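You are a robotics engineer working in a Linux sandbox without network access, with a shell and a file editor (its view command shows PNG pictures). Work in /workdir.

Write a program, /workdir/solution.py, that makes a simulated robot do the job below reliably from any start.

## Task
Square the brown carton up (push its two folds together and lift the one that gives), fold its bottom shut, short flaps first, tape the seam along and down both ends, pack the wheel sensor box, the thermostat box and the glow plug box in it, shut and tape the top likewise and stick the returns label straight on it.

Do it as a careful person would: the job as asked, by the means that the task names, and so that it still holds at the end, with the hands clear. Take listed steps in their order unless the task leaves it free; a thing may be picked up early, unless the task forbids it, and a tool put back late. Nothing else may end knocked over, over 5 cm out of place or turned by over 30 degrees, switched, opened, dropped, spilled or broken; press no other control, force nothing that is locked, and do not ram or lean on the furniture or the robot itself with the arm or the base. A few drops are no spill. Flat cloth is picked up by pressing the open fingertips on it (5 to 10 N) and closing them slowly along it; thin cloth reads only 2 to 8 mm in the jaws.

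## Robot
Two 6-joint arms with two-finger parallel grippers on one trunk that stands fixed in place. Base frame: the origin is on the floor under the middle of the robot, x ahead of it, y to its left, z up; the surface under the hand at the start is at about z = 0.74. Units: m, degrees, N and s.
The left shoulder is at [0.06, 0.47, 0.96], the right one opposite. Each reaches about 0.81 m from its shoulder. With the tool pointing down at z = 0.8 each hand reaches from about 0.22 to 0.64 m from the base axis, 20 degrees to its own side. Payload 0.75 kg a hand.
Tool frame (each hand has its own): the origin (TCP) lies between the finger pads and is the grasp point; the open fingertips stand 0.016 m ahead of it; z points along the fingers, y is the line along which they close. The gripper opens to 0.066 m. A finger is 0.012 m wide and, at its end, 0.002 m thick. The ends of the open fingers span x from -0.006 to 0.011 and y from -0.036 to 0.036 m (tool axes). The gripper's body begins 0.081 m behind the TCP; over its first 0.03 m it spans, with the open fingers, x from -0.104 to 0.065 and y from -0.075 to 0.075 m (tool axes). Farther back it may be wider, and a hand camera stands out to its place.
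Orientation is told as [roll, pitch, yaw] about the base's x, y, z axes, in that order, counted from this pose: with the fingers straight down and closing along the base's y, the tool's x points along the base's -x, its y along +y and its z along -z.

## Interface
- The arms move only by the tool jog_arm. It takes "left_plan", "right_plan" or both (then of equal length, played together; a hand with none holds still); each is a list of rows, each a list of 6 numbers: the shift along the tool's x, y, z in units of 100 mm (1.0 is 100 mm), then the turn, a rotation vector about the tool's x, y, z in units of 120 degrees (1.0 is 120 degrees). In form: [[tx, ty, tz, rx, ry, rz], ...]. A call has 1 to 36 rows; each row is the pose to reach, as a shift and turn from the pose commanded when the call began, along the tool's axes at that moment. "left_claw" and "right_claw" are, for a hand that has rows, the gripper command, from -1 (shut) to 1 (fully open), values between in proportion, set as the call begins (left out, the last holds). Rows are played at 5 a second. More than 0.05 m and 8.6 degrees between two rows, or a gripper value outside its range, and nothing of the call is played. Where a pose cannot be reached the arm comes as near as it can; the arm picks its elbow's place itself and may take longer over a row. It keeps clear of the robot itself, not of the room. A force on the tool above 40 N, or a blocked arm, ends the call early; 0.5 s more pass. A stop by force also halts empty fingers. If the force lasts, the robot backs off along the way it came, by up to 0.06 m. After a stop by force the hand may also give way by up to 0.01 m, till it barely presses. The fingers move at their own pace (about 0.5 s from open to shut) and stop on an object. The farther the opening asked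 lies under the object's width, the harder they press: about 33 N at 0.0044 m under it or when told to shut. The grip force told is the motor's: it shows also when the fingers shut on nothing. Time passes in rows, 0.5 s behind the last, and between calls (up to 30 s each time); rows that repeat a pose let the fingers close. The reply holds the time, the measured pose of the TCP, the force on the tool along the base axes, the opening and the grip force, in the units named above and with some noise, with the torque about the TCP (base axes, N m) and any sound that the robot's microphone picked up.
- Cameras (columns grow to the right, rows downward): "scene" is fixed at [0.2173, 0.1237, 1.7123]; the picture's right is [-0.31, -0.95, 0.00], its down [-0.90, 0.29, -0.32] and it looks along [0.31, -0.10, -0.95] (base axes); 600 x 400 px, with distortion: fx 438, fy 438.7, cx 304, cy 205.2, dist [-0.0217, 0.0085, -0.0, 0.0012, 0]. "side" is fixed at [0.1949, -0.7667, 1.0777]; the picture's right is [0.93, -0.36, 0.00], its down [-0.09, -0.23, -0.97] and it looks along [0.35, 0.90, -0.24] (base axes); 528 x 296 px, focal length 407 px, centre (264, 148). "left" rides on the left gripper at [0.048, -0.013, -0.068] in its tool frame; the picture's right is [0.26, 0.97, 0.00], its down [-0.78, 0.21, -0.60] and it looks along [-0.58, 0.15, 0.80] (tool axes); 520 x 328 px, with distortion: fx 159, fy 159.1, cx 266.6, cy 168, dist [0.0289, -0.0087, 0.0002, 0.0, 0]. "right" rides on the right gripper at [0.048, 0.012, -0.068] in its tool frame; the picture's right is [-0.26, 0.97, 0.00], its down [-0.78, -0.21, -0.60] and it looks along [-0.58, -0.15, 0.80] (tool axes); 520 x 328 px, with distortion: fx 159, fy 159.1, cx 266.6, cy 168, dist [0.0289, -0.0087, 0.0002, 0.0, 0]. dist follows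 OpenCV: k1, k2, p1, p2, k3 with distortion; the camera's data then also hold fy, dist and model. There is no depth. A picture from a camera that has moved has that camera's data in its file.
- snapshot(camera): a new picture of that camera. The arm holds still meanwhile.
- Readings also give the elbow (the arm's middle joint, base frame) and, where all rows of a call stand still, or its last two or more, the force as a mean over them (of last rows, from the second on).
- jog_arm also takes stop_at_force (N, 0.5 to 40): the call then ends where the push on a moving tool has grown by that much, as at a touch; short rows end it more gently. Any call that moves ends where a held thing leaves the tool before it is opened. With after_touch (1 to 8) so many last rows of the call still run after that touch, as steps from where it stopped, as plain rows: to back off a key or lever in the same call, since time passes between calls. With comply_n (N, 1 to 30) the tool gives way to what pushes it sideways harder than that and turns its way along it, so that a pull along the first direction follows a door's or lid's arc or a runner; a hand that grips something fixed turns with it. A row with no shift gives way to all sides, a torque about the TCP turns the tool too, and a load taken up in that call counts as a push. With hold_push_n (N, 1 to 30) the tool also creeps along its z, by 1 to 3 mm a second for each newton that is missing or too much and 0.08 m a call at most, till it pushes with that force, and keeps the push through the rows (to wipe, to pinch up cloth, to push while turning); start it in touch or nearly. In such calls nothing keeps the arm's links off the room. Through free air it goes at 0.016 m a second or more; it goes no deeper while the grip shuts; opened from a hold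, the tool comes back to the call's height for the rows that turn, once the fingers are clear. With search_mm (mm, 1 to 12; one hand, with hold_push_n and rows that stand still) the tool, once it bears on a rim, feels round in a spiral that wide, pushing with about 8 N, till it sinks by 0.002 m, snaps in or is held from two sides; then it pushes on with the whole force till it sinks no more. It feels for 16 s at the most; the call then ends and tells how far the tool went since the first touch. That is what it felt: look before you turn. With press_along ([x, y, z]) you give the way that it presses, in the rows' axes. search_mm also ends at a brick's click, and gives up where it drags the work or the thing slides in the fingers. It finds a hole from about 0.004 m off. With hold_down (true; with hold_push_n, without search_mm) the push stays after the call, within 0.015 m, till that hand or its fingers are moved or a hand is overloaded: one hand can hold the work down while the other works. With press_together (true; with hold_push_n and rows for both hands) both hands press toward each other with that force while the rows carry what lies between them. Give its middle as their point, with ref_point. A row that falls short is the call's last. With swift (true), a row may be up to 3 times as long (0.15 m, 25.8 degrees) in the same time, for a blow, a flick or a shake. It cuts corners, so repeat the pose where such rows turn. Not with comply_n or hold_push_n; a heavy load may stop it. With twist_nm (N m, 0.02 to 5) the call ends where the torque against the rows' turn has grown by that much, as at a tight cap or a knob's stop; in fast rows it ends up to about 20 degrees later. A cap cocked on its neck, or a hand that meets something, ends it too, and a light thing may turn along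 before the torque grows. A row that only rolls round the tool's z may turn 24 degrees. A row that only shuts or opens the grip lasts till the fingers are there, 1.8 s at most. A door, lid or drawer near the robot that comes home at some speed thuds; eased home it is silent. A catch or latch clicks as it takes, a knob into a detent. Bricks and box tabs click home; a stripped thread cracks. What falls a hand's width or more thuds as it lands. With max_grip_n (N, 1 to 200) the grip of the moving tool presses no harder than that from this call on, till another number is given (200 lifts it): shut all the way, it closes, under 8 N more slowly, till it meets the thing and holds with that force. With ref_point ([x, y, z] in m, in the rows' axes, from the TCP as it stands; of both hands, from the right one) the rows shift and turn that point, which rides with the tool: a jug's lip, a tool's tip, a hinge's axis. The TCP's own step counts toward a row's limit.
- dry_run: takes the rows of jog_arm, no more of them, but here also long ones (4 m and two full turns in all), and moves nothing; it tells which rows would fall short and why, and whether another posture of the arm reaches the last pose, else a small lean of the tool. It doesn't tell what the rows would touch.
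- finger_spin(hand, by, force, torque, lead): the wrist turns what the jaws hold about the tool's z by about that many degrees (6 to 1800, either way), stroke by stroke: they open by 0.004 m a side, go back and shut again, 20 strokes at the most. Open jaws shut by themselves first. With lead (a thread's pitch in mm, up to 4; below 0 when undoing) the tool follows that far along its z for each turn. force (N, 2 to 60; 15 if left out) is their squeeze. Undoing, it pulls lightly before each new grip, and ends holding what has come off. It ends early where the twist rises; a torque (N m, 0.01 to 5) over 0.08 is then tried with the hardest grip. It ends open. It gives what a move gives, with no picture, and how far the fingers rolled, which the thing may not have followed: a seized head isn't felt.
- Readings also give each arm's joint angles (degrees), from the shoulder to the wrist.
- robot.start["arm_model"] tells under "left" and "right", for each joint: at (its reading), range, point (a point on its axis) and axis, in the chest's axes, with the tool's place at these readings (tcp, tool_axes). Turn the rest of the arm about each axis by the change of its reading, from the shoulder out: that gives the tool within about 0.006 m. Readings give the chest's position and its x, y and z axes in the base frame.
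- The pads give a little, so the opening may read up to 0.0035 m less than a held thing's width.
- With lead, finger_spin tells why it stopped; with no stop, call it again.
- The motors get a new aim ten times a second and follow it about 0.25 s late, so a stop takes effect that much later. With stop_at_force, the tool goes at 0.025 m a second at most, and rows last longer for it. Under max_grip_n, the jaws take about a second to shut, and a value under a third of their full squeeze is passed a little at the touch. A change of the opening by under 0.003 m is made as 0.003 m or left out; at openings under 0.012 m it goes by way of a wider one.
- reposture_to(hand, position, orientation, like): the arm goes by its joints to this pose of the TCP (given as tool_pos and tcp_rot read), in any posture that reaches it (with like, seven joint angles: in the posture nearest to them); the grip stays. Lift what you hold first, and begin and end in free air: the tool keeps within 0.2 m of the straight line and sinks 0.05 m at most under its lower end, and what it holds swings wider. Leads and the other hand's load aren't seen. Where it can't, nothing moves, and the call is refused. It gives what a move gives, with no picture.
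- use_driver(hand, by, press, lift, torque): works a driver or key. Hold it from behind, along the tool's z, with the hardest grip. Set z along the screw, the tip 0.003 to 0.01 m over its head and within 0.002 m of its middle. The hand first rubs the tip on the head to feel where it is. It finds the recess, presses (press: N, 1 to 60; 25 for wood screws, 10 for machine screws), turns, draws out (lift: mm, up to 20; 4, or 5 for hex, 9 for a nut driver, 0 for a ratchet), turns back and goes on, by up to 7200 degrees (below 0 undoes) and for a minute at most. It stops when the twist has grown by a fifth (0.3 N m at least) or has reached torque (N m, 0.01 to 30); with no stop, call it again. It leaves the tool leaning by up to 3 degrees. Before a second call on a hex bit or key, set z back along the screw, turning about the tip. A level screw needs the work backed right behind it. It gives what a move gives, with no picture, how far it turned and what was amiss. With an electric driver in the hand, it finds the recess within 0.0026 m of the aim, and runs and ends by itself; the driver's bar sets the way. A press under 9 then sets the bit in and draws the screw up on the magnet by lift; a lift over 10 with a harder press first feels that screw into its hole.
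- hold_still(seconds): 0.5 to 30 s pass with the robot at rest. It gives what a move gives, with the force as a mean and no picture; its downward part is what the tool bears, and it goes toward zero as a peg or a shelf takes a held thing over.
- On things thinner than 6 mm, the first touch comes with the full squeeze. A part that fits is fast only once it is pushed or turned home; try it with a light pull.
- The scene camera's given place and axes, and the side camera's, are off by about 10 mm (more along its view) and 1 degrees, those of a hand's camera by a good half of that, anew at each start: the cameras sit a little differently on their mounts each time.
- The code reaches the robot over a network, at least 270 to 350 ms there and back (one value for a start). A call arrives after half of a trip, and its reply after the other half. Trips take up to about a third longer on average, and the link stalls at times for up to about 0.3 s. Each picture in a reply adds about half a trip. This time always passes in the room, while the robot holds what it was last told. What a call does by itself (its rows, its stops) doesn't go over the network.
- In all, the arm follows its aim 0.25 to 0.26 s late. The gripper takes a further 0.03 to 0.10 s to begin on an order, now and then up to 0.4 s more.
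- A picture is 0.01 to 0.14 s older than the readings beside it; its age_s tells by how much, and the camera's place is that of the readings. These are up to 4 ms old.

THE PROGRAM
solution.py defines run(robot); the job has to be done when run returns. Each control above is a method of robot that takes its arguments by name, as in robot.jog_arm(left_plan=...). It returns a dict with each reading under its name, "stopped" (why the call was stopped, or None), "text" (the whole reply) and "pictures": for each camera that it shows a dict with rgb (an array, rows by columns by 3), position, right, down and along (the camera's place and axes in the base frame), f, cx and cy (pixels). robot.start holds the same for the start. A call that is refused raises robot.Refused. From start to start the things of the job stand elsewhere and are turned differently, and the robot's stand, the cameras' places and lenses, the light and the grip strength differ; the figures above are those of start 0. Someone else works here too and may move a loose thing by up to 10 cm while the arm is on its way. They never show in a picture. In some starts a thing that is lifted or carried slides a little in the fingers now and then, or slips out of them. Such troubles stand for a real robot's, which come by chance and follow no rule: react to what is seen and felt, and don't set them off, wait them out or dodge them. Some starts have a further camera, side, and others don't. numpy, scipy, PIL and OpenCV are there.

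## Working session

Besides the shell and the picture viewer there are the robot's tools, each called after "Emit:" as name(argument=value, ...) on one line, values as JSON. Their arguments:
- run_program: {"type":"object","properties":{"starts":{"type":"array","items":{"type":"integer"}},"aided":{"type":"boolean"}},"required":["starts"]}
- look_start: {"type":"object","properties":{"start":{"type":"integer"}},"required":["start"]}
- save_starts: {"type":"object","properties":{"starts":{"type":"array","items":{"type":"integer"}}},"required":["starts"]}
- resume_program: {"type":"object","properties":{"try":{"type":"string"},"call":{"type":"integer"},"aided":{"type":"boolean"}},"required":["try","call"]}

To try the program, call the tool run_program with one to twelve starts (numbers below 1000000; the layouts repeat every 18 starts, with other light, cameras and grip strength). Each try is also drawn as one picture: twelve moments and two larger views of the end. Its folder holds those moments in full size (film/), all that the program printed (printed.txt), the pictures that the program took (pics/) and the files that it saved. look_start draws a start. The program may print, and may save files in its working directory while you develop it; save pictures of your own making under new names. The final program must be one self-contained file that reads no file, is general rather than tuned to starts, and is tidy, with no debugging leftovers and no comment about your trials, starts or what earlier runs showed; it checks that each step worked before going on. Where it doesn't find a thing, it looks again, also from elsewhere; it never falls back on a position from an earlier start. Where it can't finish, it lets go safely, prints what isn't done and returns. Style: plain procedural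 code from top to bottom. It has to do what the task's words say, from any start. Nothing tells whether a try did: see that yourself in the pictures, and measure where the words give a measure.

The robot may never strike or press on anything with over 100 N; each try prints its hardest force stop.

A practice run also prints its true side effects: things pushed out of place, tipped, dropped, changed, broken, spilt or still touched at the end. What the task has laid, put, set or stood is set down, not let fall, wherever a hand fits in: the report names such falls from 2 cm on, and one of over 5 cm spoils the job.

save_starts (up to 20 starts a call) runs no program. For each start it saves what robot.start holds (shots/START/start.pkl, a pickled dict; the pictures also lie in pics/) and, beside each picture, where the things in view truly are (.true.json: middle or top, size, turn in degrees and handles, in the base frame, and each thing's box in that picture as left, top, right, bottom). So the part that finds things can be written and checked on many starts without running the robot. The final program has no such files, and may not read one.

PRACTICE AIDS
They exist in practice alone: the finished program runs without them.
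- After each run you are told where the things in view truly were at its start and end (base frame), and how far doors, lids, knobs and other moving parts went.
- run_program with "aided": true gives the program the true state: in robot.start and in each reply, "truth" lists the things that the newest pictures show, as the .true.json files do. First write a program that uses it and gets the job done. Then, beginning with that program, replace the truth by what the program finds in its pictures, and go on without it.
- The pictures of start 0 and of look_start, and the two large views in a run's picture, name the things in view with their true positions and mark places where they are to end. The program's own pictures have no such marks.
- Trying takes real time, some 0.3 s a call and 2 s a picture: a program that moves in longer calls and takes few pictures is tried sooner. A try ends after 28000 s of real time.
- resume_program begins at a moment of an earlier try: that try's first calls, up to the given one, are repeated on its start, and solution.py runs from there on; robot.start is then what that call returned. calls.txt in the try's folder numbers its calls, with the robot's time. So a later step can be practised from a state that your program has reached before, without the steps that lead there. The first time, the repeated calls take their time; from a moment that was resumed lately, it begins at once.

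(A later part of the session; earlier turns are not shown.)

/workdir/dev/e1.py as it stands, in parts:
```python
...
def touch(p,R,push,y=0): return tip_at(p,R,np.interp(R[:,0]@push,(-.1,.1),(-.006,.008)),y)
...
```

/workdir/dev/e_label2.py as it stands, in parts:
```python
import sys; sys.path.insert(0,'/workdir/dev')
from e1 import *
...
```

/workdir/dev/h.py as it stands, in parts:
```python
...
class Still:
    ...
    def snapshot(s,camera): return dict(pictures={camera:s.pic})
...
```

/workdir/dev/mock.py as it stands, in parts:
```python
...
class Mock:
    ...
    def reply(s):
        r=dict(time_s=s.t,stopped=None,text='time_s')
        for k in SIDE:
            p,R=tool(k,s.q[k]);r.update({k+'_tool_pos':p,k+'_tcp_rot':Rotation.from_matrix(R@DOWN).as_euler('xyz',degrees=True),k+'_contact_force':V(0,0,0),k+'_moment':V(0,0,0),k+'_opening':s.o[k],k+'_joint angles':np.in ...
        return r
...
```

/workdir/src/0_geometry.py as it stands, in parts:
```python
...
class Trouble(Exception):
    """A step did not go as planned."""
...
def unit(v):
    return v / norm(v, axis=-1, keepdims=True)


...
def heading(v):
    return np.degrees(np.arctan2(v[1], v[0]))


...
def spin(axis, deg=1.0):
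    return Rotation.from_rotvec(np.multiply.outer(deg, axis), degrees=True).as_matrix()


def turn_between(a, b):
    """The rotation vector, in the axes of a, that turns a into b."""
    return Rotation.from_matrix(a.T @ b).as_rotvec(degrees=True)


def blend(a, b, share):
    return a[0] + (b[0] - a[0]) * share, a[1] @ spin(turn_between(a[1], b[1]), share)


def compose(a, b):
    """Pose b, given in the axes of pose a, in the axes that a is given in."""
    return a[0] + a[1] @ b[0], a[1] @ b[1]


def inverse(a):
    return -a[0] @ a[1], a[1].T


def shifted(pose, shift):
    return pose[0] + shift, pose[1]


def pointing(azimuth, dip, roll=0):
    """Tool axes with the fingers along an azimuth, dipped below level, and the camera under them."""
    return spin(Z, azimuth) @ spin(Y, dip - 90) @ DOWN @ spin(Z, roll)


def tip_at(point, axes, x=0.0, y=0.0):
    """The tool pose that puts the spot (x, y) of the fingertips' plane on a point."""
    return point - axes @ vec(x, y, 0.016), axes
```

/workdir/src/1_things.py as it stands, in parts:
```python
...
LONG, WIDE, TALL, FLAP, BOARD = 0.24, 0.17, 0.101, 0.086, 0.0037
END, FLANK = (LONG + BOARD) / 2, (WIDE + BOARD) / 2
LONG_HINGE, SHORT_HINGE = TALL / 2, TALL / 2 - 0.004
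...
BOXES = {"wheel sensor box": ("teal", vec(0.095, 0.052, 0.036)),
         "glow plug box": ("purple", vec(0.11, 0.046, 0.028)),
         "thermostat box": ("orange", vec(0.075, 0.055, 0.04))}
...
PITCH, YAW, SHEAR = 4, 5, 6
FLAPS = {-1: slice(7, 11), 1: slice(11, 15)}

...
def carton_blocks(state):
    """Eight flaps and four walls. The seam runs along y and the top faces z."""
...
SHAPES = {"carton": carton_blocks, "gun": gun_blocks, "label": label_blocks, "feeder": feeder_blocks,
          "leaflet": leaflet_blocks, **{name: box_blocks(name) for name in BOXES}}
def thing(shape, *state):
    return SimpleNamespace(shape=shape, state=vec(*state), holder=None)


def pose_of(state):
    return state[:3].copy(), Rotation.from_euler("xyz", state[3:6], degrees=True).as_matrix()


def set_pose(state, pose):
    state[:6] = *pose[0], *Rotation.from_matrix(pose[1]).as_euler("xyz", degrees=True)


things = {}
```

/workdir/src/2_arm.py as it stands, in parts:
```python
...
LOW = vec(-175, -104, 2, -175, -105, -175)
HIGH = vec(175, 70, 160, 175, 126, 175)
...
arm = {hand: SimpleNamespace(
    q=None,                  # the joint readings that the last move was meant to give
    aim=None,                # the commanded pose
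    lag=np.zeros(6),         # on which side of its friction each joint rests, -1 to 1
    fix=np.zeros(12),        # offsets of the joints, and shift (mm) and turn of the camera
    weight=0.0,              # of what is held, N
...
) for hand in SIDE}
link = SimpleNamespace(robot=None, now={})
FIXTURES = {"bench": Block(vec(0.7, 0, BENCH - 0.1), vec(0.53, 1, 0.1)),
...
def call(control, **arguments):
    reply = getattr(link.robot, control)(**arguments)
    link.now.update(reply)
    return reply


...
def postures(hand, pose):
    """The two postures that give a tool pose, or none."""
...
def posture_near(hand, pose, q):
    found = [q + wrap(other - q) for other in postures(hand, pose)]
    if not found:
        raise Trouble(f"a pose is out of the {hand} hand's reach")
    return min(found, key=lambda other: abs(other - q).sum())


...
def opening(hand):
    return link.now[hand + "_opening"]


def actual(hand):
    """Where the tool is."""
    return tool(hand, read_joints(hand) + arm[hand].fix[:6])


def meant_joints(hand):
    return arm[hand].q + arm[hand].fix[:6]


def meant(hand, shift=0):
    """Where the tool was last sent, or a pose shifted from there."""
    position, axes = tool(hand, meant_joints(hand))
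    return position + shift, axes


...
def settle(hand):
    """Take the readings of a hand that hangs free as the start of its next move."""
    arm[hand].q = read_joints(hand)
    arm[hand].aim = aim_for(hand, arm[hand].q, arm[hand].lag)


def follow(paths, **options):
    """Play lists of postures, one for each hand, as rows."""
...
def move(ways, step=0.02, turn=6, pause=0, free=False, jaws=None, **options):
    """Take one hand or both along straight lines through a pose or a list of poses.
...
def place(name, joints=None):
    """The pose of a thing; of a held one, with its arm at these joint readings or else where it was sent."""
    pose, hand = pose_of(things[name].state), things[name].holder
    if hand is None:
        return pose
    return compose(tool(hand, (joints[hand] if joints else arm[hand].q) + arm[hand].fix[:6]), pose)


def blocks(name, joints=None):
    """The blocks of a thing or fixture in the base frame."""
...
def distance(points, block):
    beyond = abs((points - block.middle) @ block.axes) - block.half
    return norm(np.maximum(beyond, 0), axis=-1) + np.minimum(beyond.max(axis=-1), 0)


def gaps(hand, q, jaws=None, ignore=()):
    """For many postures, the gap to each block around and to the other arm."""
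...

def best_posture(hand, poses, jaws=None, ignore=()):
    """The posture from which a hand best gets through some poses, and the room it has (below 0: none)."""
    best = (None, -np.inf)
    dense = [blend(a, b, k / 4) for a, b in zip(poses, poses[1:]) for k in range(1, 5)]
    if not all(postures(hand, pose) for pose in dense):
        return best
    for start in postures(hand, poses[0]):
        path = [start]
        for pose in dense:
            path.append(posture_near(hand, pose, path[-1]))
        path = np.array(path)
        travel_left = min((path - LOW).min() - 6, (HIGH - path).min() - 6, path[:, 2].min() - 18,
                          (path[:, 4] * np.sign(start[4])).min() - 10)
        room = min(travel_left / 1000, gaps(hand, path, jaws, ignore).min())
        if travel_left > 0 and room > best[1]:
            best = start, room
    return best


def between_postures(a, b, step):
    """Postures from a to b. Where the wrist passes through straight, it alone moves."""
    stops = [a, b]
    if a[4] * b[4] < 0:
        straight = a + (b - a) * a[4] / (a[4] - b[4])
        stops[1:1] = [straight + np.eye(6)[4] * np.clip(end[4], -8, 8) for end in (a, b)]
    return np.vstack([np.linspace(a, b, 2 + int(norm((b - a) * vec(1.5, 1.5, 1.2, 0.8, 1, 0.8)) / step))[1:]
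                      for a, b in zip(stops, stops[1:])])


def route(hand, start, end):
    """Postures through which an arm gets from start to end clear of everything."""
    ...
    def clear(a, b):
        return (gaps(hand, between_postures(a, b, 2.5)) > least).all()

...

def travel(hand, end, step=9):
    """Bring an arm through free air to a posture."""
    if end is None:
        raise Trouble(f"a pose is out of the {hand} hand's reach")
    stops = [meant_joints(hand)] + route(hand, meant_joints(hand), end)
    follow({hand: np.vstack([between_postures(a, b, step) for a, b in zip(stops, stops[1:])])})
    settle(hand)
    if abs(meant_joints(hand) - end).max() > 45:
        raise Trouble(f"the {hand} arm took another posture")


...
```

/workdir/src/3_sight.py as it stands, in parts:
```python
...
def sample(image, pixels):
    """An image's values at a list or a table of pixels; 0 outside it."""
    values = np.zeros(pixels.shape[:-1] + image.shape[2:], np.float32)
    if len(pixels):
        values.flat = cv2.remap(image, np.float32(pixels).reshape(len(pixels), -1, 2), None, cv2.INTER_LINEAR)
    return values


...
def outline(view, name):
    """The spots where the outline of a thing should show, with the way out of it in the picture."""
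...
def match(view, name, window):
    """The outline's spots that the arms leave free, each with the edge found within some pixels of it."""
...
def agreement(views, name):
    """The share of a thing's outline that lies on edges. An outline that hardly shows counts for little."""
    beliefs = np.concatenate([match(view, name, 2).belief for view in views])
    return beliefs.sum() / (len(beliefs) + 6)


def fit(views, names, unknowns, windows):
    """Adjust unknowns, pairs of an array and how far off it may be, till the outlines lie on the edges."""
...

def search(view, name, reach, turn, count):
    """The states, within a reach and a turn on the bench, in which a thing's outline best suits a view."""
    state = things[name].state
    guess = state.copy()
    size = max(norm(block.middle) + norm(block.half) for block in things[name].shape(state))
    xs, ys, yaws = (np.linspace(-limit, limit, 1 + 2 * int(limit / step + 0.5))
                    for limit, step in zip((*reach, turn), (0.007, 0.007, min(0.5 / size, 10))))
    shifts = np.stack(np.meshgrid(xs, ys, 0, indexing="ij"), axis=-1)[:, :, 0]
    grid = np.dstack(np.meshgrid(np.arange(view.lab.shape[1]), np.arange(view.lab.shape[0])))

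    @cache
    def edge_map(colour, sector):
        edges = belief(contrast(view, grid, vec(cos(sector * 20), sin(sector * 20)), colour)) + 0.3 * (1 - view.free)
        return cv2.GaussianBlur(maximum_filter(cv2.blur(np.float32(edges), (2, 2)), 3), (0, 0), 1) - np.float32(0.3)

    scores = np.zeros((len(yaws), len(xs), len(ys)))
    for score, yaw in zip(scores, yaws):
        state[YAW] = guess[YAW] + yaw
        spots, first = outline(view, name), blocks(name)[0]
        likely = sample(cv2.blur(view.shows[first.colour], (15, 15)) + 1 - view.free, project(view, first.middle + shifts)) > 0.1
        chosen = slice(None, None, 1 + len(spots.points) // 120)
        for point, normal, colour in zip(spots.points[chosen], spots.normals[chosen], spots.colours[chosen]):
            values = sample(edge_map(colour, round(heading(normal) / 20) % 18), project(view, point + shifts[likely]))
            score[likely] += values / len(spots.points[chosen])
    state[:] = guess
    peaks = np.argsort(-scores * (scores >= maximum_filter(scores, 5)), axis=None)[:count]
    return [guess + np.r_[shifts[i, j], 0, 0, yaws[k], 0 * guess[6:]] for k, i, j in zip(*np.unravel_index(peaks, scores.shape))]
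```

```bash
cd /workdir && python3 - <<'E'
s=open('src/2_arm.py').read()
a=s.index('def best_posture');b=s.index('def between_postures')
s=s[:a]+'''def postures_along(hand, poses, start):
    path = [start]
    for pose in poses:
        path.append(posture_near(hand, pose, path[-1]))
    return np.array(path[1:])


def best_posture(hand, poses, jaws=None, ignore=()):
    """The posture from which a hand best gets through some poses, and the room it has (below 0: none)."""
    dense = poses[:1] + [blend(a, b, k / 3) for a, b in zip(poses, poses[1:]) for k in (1, 2, 3)]
    found = [(None, -np.inf)]
    if all(postures(hand, pose) for pose in dense):
        for start in sorted(postures(hand, poses[0]), key=lambda q: norm(q - arm[hand].q)):
            path = postures_along(hand, dense, start)
            spare = min((path - LOW).min() - 6, (HIGH - path).min() - 6, path[:, 2].min() - 22,
                        (path[:, 4] * np.sign(start[4])).min() - 10)
            if spare > 0:
                found.append((start, min(0.02, spare / 800, gaps(hand, path, jaws, ignore).min())))
    return max(found, key=lambda pair: pair[1])


def room(hand, poses, jaws=None, touching=("carton",)):
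    """How much room a hand has along some poses, apart from what it is meant to touch."""
    return best_posture(hand, poses, jaws, ("bench", *touching, *SIDE))[1]


'''+s[b:]
a=s.index('def travel(')
s=s[:a]+'''def withdraw(hand):
    """Take a hand that is close to something straight away from it."""
    position, axes = meant(hand)
    now = gaps(hand, meant_joints(hand)[None])[0]
    if now.min() > 0.015:
        return
    found = []
    for direction in (Z, -axes[:, 2], Z - axes[:, 2], *(spin(Z, np.arange(0, 360, 45)) @ vec(1, 0, 0.5))):
        way = [(position + unit(direction) * far, axes) for far in (0.005, 0.01, 0.02, 0.035, 0.05)]
        if postures(hand, way[-1]):
            path = postures_along(hand, way, meant_joints(hand))
            after = gaps(hand, path)
            worse = np.minimum(after - np.minimum(now, 0.005), 0).min()
            found.append((((path > LOW + 3) & (path < HIGH - 3)).all(), after[-1].min() + 5 * worse, way[-1]))
    move({hand: max(found, key=lambda option: option[:2])[2]}, step=0.012, free=True)


def travel(hand, end, step=9):
    """Bring an arm through free air to a posture."""
    if abs(meant_joints(hand) - end).max() > 10:
        withdraw(hand)
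    stops = [meant_joints(hand)] + route(hand, meant_joints(hand), end)
    follow({hand: np.vstack([between_postures(a, b, step) for a, b in zip(stops, stops[1:])])})
    settle(hand)
    if abs(meant_joints(hand) - end).max() > 45:
        raise Trouble(f"the {hand} arm took another posture")


def set_jaws(hands, width, pause=3, **options):
    move({hand: meant(hand) for hand in hands}, jaws=width, pause=pause, **options)


def grip(hands, force, least, most):
    """Shut the jaws, and check that they stop on something of the expected width."""
    set_jaws(hands, 0, pause=7, max_grip_n=force)
    for hand in hands:
        if not least <= opening(hand) <= most:
            raise Trouble(f"the {hand} hand got no proper grip")


def begin_way(hand, poses, jaws=None, touching=("carton",)):
    """Bring a hand to the first of some poses, in a posture that serves for them all."""
    end, space = best_posture(hand, poses, jaws, ("bench", *touching, *SIDE))
    if space < -0.004:
        raise Trouble(f"the {hand} hand has no room or reach for its work")
    if jaws is not None and abs(jaws - opening(hand)) > 0.003:
        withdraw(hand)
        set_jaws([hand], jaws, pause=2, max_grip_n=200)
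    travel(hand, end)


def rest(hand):
    """Park a hand beside its shoulder, out of the scene camera's view of the bench."""
    begin_way(hand, [(vec(0.24, 0.47 * SIDE[hand], 1.0), pointing(0, 85))])


def hold(hand, name, weight):
    """Note that a thing now rides with a hand."""
    state = things[name].state
    set_pose(state, compose(inverse(actual(hand)), pose_of(state)))
    things[name].holder, arm[hand].weight = hand, weight
    position, axes = pose_of(state)
    cover = []
    for block in things[name].shape(state):
        radius, longest = np.median(block.half), block.half.argmax()
        ends = np.linspace(-1, 1, 1 + 2 * int(block.half.max() / radius / 1.3)) * (block.half.max() - 0.8 * radius)
        cover += [np.r_[position + axes @ (block.middle + block.axes[:, longest] * end), radius * 1.1]
                  for end in sorted(ends * (len(ends) > 1), key=abs)]
    arm[hand].held = np.array(cover)


def unhold(name):
    """Note that a thing no longer rides with its hand."""
    hand = things[name].holder
    set_pose(things[name].state, place(name))
    things[name].holder, arm[hand].weight, arm[hand].held = None, 0.0, np.zeros((0, 4))
'''
s=s.replace('''    reply = getattr(link.robot, control)(**arguments)
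    link.now.update(reply)
''','''    reply = getattr(link.robot, control)(**arguments)
    link.now.update(reply)
    link.heard += "".join(line for line in reply["text"].splitlines() if line.startswith("heard"))
''').replace("robot=None, now={})",'robot=None, now={}, heard="")')
open('src/2_arm.py','w').write(s)
s=open('src/1_things.py').read()
s=s.replace('''

things = {}
''','''

def resting_height(name, state):
    """How high a thing's origin is when, turned as in a state, it has its lowest corner on the bench."""
    up = pose_of(state)[1][2]
    return BENCH - min(block.middle @ up - abs(up @ block.axes) @ block.half for block in SHAPES[name](state))


def on_bench(name, state):
    state = vec(*state)
    state[2] = resting_height(name, state)
    return state


things = {}
job = SimpleNamespace(gun_home=None, packed=[])
''').replace("FLAPS = {-1: slice(7, 11), 1: slice(11, 15)}","FLAPS = {-1: [7, 8, 9, 10], 1: [11, 12, 13, 14]}")
open('src/1_things.py','w').write(s)
E
cat > src/4_find.py <<'E'
# ---------------------------------------------------------------- finding the things

SURE = 0.55
# Where and how each thing is first looked for: a state, and how far in x, y and yaw it may be from that.
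AREAS = {"carton": (on_bench("carton", [0.48, 0, 0, 0, 90, 0, 2] + [0] * 8), (0.2, 0.25, 45)),
         "gun": (on_bench("gun", [0.5, -0.45, 0, 180, 0, 90]), (0.3, 0.3, 70)),
         "label": (vec(0.45, -0.35, BENCH + 0.075, 0, 0, 0), (0.27, 0.27, 60)),
         "leaflet": (vec(0.75, 0, BENCH, 0, 0, 0), (0.22, 0.3, 35)),
         **{name: (on_bench(name, [0.5, 0.2, 0, 0, 0, 0]), (0.33, 0.5, 90)) for name in BOXES}}
# Viewpoints (x, y, z, azimuth, dip, roll) of the left hand; those of the right are their mirror images.
VIEWPOINTS = [(0.4, 0.4, 1.0, 0, 80, 0), (0.51, 0.31, 0.92, -120, 60, 0), (0.51, 0.16, 0.91, -120, 60, 0),
              (0.34, 0.04, 0.91, 0, 60, 0), (0.37, 0.03, 0.92, 0, 60, 90), (0.32, 0.06, 0.89, 0, 40, 180),
              (0.33, 0.14, 0.89, 30, 40, 180), (0.47, 0.34, 0.9, -90, 40, 180), (0.51, 0.27, 0.93, -120, 60, 180)]


def scan_flaps(views, flaps):
    """Give some flaps the angles at which their outlines suit the views best."""
    state, angles, scores = things["carton"].state, np.arange(-26, 112, 4), []
    expected = state[flaps]
    for angle in angles:
        state[flaps] = angle
        merit = sum(np.bincount(m.part, m.belief - 0.45, 12) for m in [match(view, "carton", 3) for view in views])
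        scores.append(merit[np.subtract(flaps, SHEAR + 1)] - abs(angle - expected) / 15)
    state[flaps] = angles[np.argmax(scores, axis=0)]


def polish(views, name):
    """Settle a thing's state on the edges near it, and tell how well it then agrees with the views."""
    state = things[name].state
    creases = 2 * (state[SHEAR:] < [180] + [80] * 8) * (state[SHEAR] > 10) if name == "carton" else []
    fit(views, [name], [(state, [0.01, 0.01, 0, 0, 0, 5, *creases])], (8, 5, 3, 2))
    return agreement(views, name)


def locate(views, name, guesses, reach):
    """Give a thing the best state within reach of some guesses, if that is sure."""
    state, found = things[name].state, [(SURE, things[name].state.copy())]
    for guess in guesses:
        state[:] = guess
        for start in [guess] + search(views[0], name, reach):
            state[:] = start
            found.append((polish(views, name), state.copy()))
    score, state[:] = max(found, key=lambda pair: pair[0])
    return score > SURE


def look(name, hands=(), guesses=None):
    """Find a thing anew, near where it is expected, and give the views that it was found in."""
    views = [snapshot(camera) for camera in ("scene", *hands)]
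    guesses = guesses or [things[name].state.copy()]
    for view in sorted(views, key=lambda view: view.camera == "scene" and in_view(view, name) < 0.5):
        others = [other for other in views if other is not view]
        if locate([view] + others, name, guesses, (0.11, 0.11, 90 if name in BOXES else 30)):
            return views
    raise Trouble(f"the {name} is not seen where it should be")


def in_view(view, name):
    """The share of a thing's outline that is in a picture and not behind an arm."""
    free = sample(view.free, outline(view, name).pixels)
    return free.sum() / max(len(free), 1)


def view_from(hand, viewpoint):
    """A list of the hand's view from a viewpoint; empty where there is no room."""
    x, y, z, azimuth, dip, roll = viewpoint
    way = [(vec(x, y * SIDE[hand], z), pointing(azimuth * SIDE[hand], dip, roll * SIDE[hand]))]
    if room(hand, way, 0.066, ()) < 0.01:
        return []
    begin_way(hand, way, 0.066, ())
    return [snapshot(hand)]


def hunt(name, guesses, reach):
    """Look for a thing with the arms out of the way, and then with the hands' cameras."""
    for hand in SIDE:
        rest(hand)
    found = locate([snapshot("scene")], name, guesses, reach)
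    for hand in sorted(SIDE, key=lambda hand: -SIDE[hand] * guesses[0][1]):
        for viewpoint in (0.36, 0.4, 1.05, 0, 75, 0), (0.3, 0.28, 1.12, -50, 60, 0):
            if not found:
                views = view_from(hand, viewpoint)
                found = views and locate(views, name, guesses, reach)
        rest(hand)
    if not found:
        raise Trouble(f"the {name} is not found")


def seek(name, guesses=None):
    """Find a thing anew while both hands are free."""
    guesses = guesses or [things[name].state.copy()]
    try:
        look(name, guesses=guesses)
    except Trouble:
        hunt(name, guesses, (0.25, 0.35, 90) if name in BOXES else (0.18, 0.18, 50))


def approach(name, plan, jaws, touching=()):
    """Bring hands to the ways that a plan gives for a thing, and follow the thing if it moved meanwhile."""
    for _ in range(4):
        before = plan()
        for hand, way in before.items():
            begin_way(hand, way, jaws, (name, *touching))
        look(name, before)
        ways = plan()
        if all(norm(ways[hand][0][0] - way[0][0]) < 0.015 and norm(turn_between(ways[hand][0][1], way[0][1])) < 10
               for hand, way in before.items()):
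            return ways
    raise Trouble(f"the {name} does not stay in its place")


def survey():
    """Find all things, and find the errors of the cameras and joints from many views of them."""
    things.clear()
    for hand in SIDE:
        rest(hand)
    views = [snapshot("scene")]
    for name, (guess, reach) in AREAS.items():
        things[name] = thing(SHAPES[name], *guess)
        if not locate(views, name, [guess], reach):
            hunt(name, [guess], reach)
    for hand in SIDE:
        views += [view for viewpoint in VIEWPOINTS for view in view_from(hand, viewpoint)]
        rest(hand)
    errors = [(arm[hand].fix, [0.4, 0.4, 0.4, 3, 3, 3, 6, 6, 6, 0.5, 0.5, 0.5]) for hand in SIDE]
    places = [(found.state, [0.03, 0.03, 0, 0, 0, 3]) for found in things.values()]
    fit(views, list(things), errors + places + [(scene_fix, [12, 12, 20, 1, 1, 1])], (30, 30, 20, 20, 12, 8, 4, 3, 2, 2))
    if min(agreement(views, name) for name in things) < SURE:
        raise Trouble("the cameras do not agree on where the things are")
    job.gun_home = place("gun")
    place_feeder()


def place_feeder():
    position, axes = place("label")
    things["feeder"] = thing(feeder_blocks, *position + axes @ vec(0.026, 0, -0.038), 0, 0, heading(axes[:, 0]))
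E
cat > src/5_carton.py <<'E'
# ---------------------------------------------------------------- squaring and turning the carton

# Where the carton stands (x, y, yaw) while it is folded, taped, packed and labelled.
WORK = (0.435, -0.05, 37)


def level_frame(state):
    """The carton's middle, and level axes with y along its seam."""
    return state[:3].copy(), spin(Z, state[YAW])


def sheared(state, angle):
    """The state of the lying carton once its short walls have swung to an angle."""
    other = state.copy()
    other[:3] += spin(Z, state[YAW])[:, 1] * WIDE / 2 * (cos(state[SHEAR]) - cos(angle))
    other[SHEAR] = angle
    return on_bench("carton", other)


def pin_pose(state, inward, height):
    """The left fingertips, flat, at the edge of the lying carton's lowest flap."""
    middle, axes = level_frame(sheared(state, 90))
    spot = vec(-LONG_HINGE - FLAP + inward, -0.035, BENCH + height - middle[2])
    return compose((middle, axes), tip_at(spot, pointing(-25, 39, -90), y=-0.002))


def lifting_way(state, first, last, gap=0.0):
    """The right fingers' way as they push the right fold toward the left one and lift it."""
    middle, axes = level_frame(sheared(state, 90))
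    way = []
    for angle in np.linspace(first, last, 1 + int(abs(last - first) / 4)):
        lean = np.interp(angle, (0, 20, 60, 90), (3, 15, 50, 55))
        fold = spin(X, -angle) @ vec(np.interp(angle, (60, 90), (0, 0.035)), -0.167, -0.004)
        press = vec(0, np.interp(angle, (2, 15), (0.003, 0.015)), np.interp(angle, (2, 30), (0.01, 0.003)))
        spot = vec(-0.07, -0.123, -WIDE / 2) + fold + spin(X, -max(angle, 90 - lean)) @ (press - Z * gap)
        way.append(compose((middle, axes), tip_at(spot, pointing(90, 90 - lean), x=-0.006)))
    return way


def squaring_ways(state):
    beside = lifting_way(state, state[SHEAR], state[SHEAR], 0.016)
    return {"left": [pin_pose(state, -0.018, 0.04), pin_pose(state, -0.018, 0)],
            "right": [shifted(beside[0], Z * 0.06)] + beside + lifting_way(state, state[SHEAR], 133)[::5]}


def room_to_square(state):
    """How much room there is for the hands and for the flat carton itself."""
    middle, axes = level_frame(state)
    spots = middle + np.array(list(product(np.linspace(-0.137, 0.137, 9), np.linspace(-0.205, 0.205, 13), [0.01]))) @ axes.T
    return min(*[room(hand, way, 0, ("carton", *BOXES)) for hand, way in squaring_ways(state).items()],
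               *[distance(spots, block).min() - 0.015 for name in ("gun", "feeder", "leaflet") for block in blocks(name)])


def dragging_way(start, end, axes):
    """Fingertips press on a spot and drag it to another. They go a little beyond it, as the arm gives."""
    beyond = end + (end - start) * 0.01 / max(norm(end - start), 0.008)
    spots = [start + Z * 0.05, start - Z * 0.012, beyond - Z * 0.012, end - Z * 0.004, end + Z * 0.05]
    return [tip_at(spot, axes, x=0.006) for spot in spots]


def slide_flat():
    """Drag the flat carton to where there is room to square it."""
    state = things["carton"].state
    goals = [np.r_[x, y, state[2:YAW], 0, state[SHEAR:]] for y in np.arange(-0.01, 0.1, 0.01) for x in (0.48, 0.46, 0.44)]

    def plan():
        goal = max(goals, key=lambda goal: min(room_to_square(goal), 0.012))
        spots = {hand: [middle + axes @ vec(-0.02, 0.11 * SIDE[hand], 0.003) for middle, axes in map(level_frame, (state, goal))]
                 for hand in SIDE}
        return {hand: dragging_way(*spots[hand], pointing(-30 * SIDE[hand], 70)) for hand in SIDE}

    for _ in range(4):
        if state[SHEAR] > 10 or abs(state[YAW]) < 6 and state[1] < 0.05 and room_to_square(state) > 0.002:
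            return
        move(approach("carton", plan, 0.02), step=0.008, free=True)
        look("carton")
    raise Trouble("there is no room to square the carton")


def pin_lower_layer(state):
    """Feel for the bench, then set the left fingertips on the strip of the lowest flap that sticks out."""
    def height():
        position, axes = actual("left")
        return (position + axes @ vec(0, -0.002, 0.016))[2] - BENCH

    move({"left": pin_pose(state, -0.016, 0.01)}, step=0.01, free=True)
    move({"left": pin_pose(state, -0.016, -0.007)}, step=0.005)
    bench = height()
    move({"left": pin_pose(state, -0.017, bench + 0.009)}, free=True)
    move({"left": pin_pose(state, -0.01, bench + 0.0065)}, free=True)
    inward = 0.015 * (state[SHEAR] > 20)
    move({"left": [pin_pose(state, inward + x, bench + z) for x, z in ((0.004, 0.0065), (0.01, 0), (0.007, -0.012))]}, step=0.003)
    print("pin", round(bench * 1000, 1), round((height() - bench) * 1000, 1))


def square_up():
    """Push the right fold in against the pinned lower layer, lift it, and hold it past upright till it stays square."""
    state = things["carton"].state
    seek("carton", [sheared(state, angle) for angle in ((2,) if state[SHEAR] < 10 else (2, 45, 65, 85))])
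    slide_flat()
    ways = approach("carton", lambda: squaring_ways(state), 0, BOXES)
    start = state.copy()
    pin_lower_layer(start)
    try:
        move({"right": ways["right"][:2]}, step=0.01, free=True)
        state[:] = sheared(start, 90)
        move({"right": lifting_way(start, start[SHEAR], 133)}, step=0.015)
        call("hold_still", seconds=20)
        move({"right": lifting_way(start, 133, 70)}, free=True)
    finally:
        back = -level_frame(start)[1][:, 0]
        move({"left": [meant("left", back * x + Z * z) for x, z in ((0.005, 0.014), (0.035, 0.018), (0.045, 0.07))]},
             step=0.008, free=True)
    call("hold_still", seconds=3)
    look("carton", SIDE, [sheared(start, angle) for angle in (2, 70, 90)])
    if abs(state[SHEAR] - 90) > 6:
        raise Trouble("the carton did not stay square")


def carton_way(x, y, pitch, yaw):
    """Poses that lift the carton just off the bench, turn it and set it down at a place."""
    start = things["carton"].state
    way, changing = [pose_of(start)], [0, 1, PITCH, YAW]
    for share in np.linspace(0, 1, 10):
        state = start.copy()
        state[changing] += ((x, y, pitch, yaw) - start[changing]) * np.clip(share * vec(1.2, 1.5, 1, 1.5) - [0.2, 0, 0, 0], 0, 1)
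        way.append(shifted(pose_of(on_bench("carton", state)), Z * 0.014))
    return way + [shifted(way[-1], -Z * 0.015)]


def flap_holds(dip, depth):
    """For each hand, in the carton's axes, the pose that has the tip of an open short flap between the jaws."""
    state = things["carton"].state
    end = 1 if state[FLAPS[-1][0]] > 45 else -1
    axes = spin(Y, -state[PITCH]) @ pointing(0, dip)
    return {hand: (carton_blocks(state)[flap - SHEAR - 1].middle + Z * end * (FLAP / 2 - depth), axes)
            for hand, flap in zip(SIDE, FLAPS[end])}


def carry(x, y, pitch, yaw):
    """Take the carton by its open short flaps and stand it at a place, those flaps up."""
    state = things["carton"].state
    dip = 68 if pitch == state[PITCH] else 22

    def plan():
        way, near, at = carton_way(x, y, pitch, yaw), flap_holds(dip, -0.035), flap_holds(dip, 0.013)
        return {hand: [compose(way[0], near[hand])] + [compose(pose, at[hand]) for pose in way]
                + [(compose(way[-1], near[hand])[0], pointing(yaw, 68))] for hand in SIDE}

    ways = approach("carton", plan, 0.04)
    move({hand: way[:2] for hand, way in ways.items()}, step=0.01)
    try:
        grip(SIDE, 15, 0.0005, 0.008)
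        move({hand: way[2:-2] for hand, way in ways.items()}, step=0.014)
        move({hand: way[-2] for hand, way in ways.items()}, step=0.005)
        state[:] = on_bench("carton", [x, y, 0, 0, pitch, yaw, *state[SHEAR:]])
    finally:
        set_jaws(SIDE, 0.03)
    move({hand: way[-1] for hand, way in ways.items()}, step=0.01, free=True)
    look("carton", SIDE)


def stand_up(pitch):
    """Bring the carton from lying, with open flaps toward the robot, to standing at the working place."""
    state = things["carton"].state
    if state[PITCH] != pitch:
        carry(0.41, 0, pitch, 0)
    to_work()


def to_work():
    state = things["carton"].state
    for _ in range(3):
        if norm(state[:2] - WORK[:2]) < 0.02 and abs(state[YAW] - WORK[2]) < 6:
            return
        carry(*WORK[:2], state[PITCH], WORK[2])
    raise Trouble("the carton does not get to the working place")


def lay_down():
    """Take the carton, its bottom up, between the fingertips of both hands and lay it with its open top toward the robot."""
    state = things["carton"].state

    def squeeze(hand, depth):
        axes = pointing(-90 * SIDE[hand], 8 * (hand == "right"))
        spot = tip_at(vec(-0.042, SIDE[hand] * (END + BOARD / 2 - depth), 0.012), axes)
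        return compose((np.zeros(3), spin(Y, -180)), spot)

    def plan():
        way = carton_way(0.48, 0.03, 270, 0)
        return {hand: [compose(way[0], squeeze(hand, -0.025))] + [compose(pose, squeeze(hand, 0.0055)) for pose in way]
                + [compose(way[-1], squeeze(hand, -0.025))] for hand in SIDE}

    ways = approach("carton", plan, 0.045)
    move({hand: way[:2] for hand, way in ways.items()}, step=0.005)
    move({hand: way[2:-2] for hand, way in ways.items()}, step=0.012)
    move({hand: way[-2:] for hand, way in ways.items()}, step=0.006, free=True)
    state[:] = on_bench("carton", [0.48, 0.03, 0, 0, 270, 0, *state[SHEAR:]])
    look("carton")
E
python3 - <<'E'
s=open('/workdir/src/3_sight.py').read()
s=s.replace('''def search(view, name, reach, turn, count):
    """The states, within a reach and a turn on the bench, in which a thing's outline best suits a view."""''','''def search(view, name, reach):
    """The three states, within a reach in x, y and yaw, in which a thing's outline best suits a view."""''').replace("zip((*reach, turn), ","zip(reach, ").replace("axis=None)[:count]","axis=None)[:3]")
open('/workdir/src/3_sight.py','w').write(s)
import sys;sys.path.insert(0,'/workdir/dev')
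from h import *
print(pointing(-25,39,-90)[2,1])
E
```

```text
-0.7771459614569709
```

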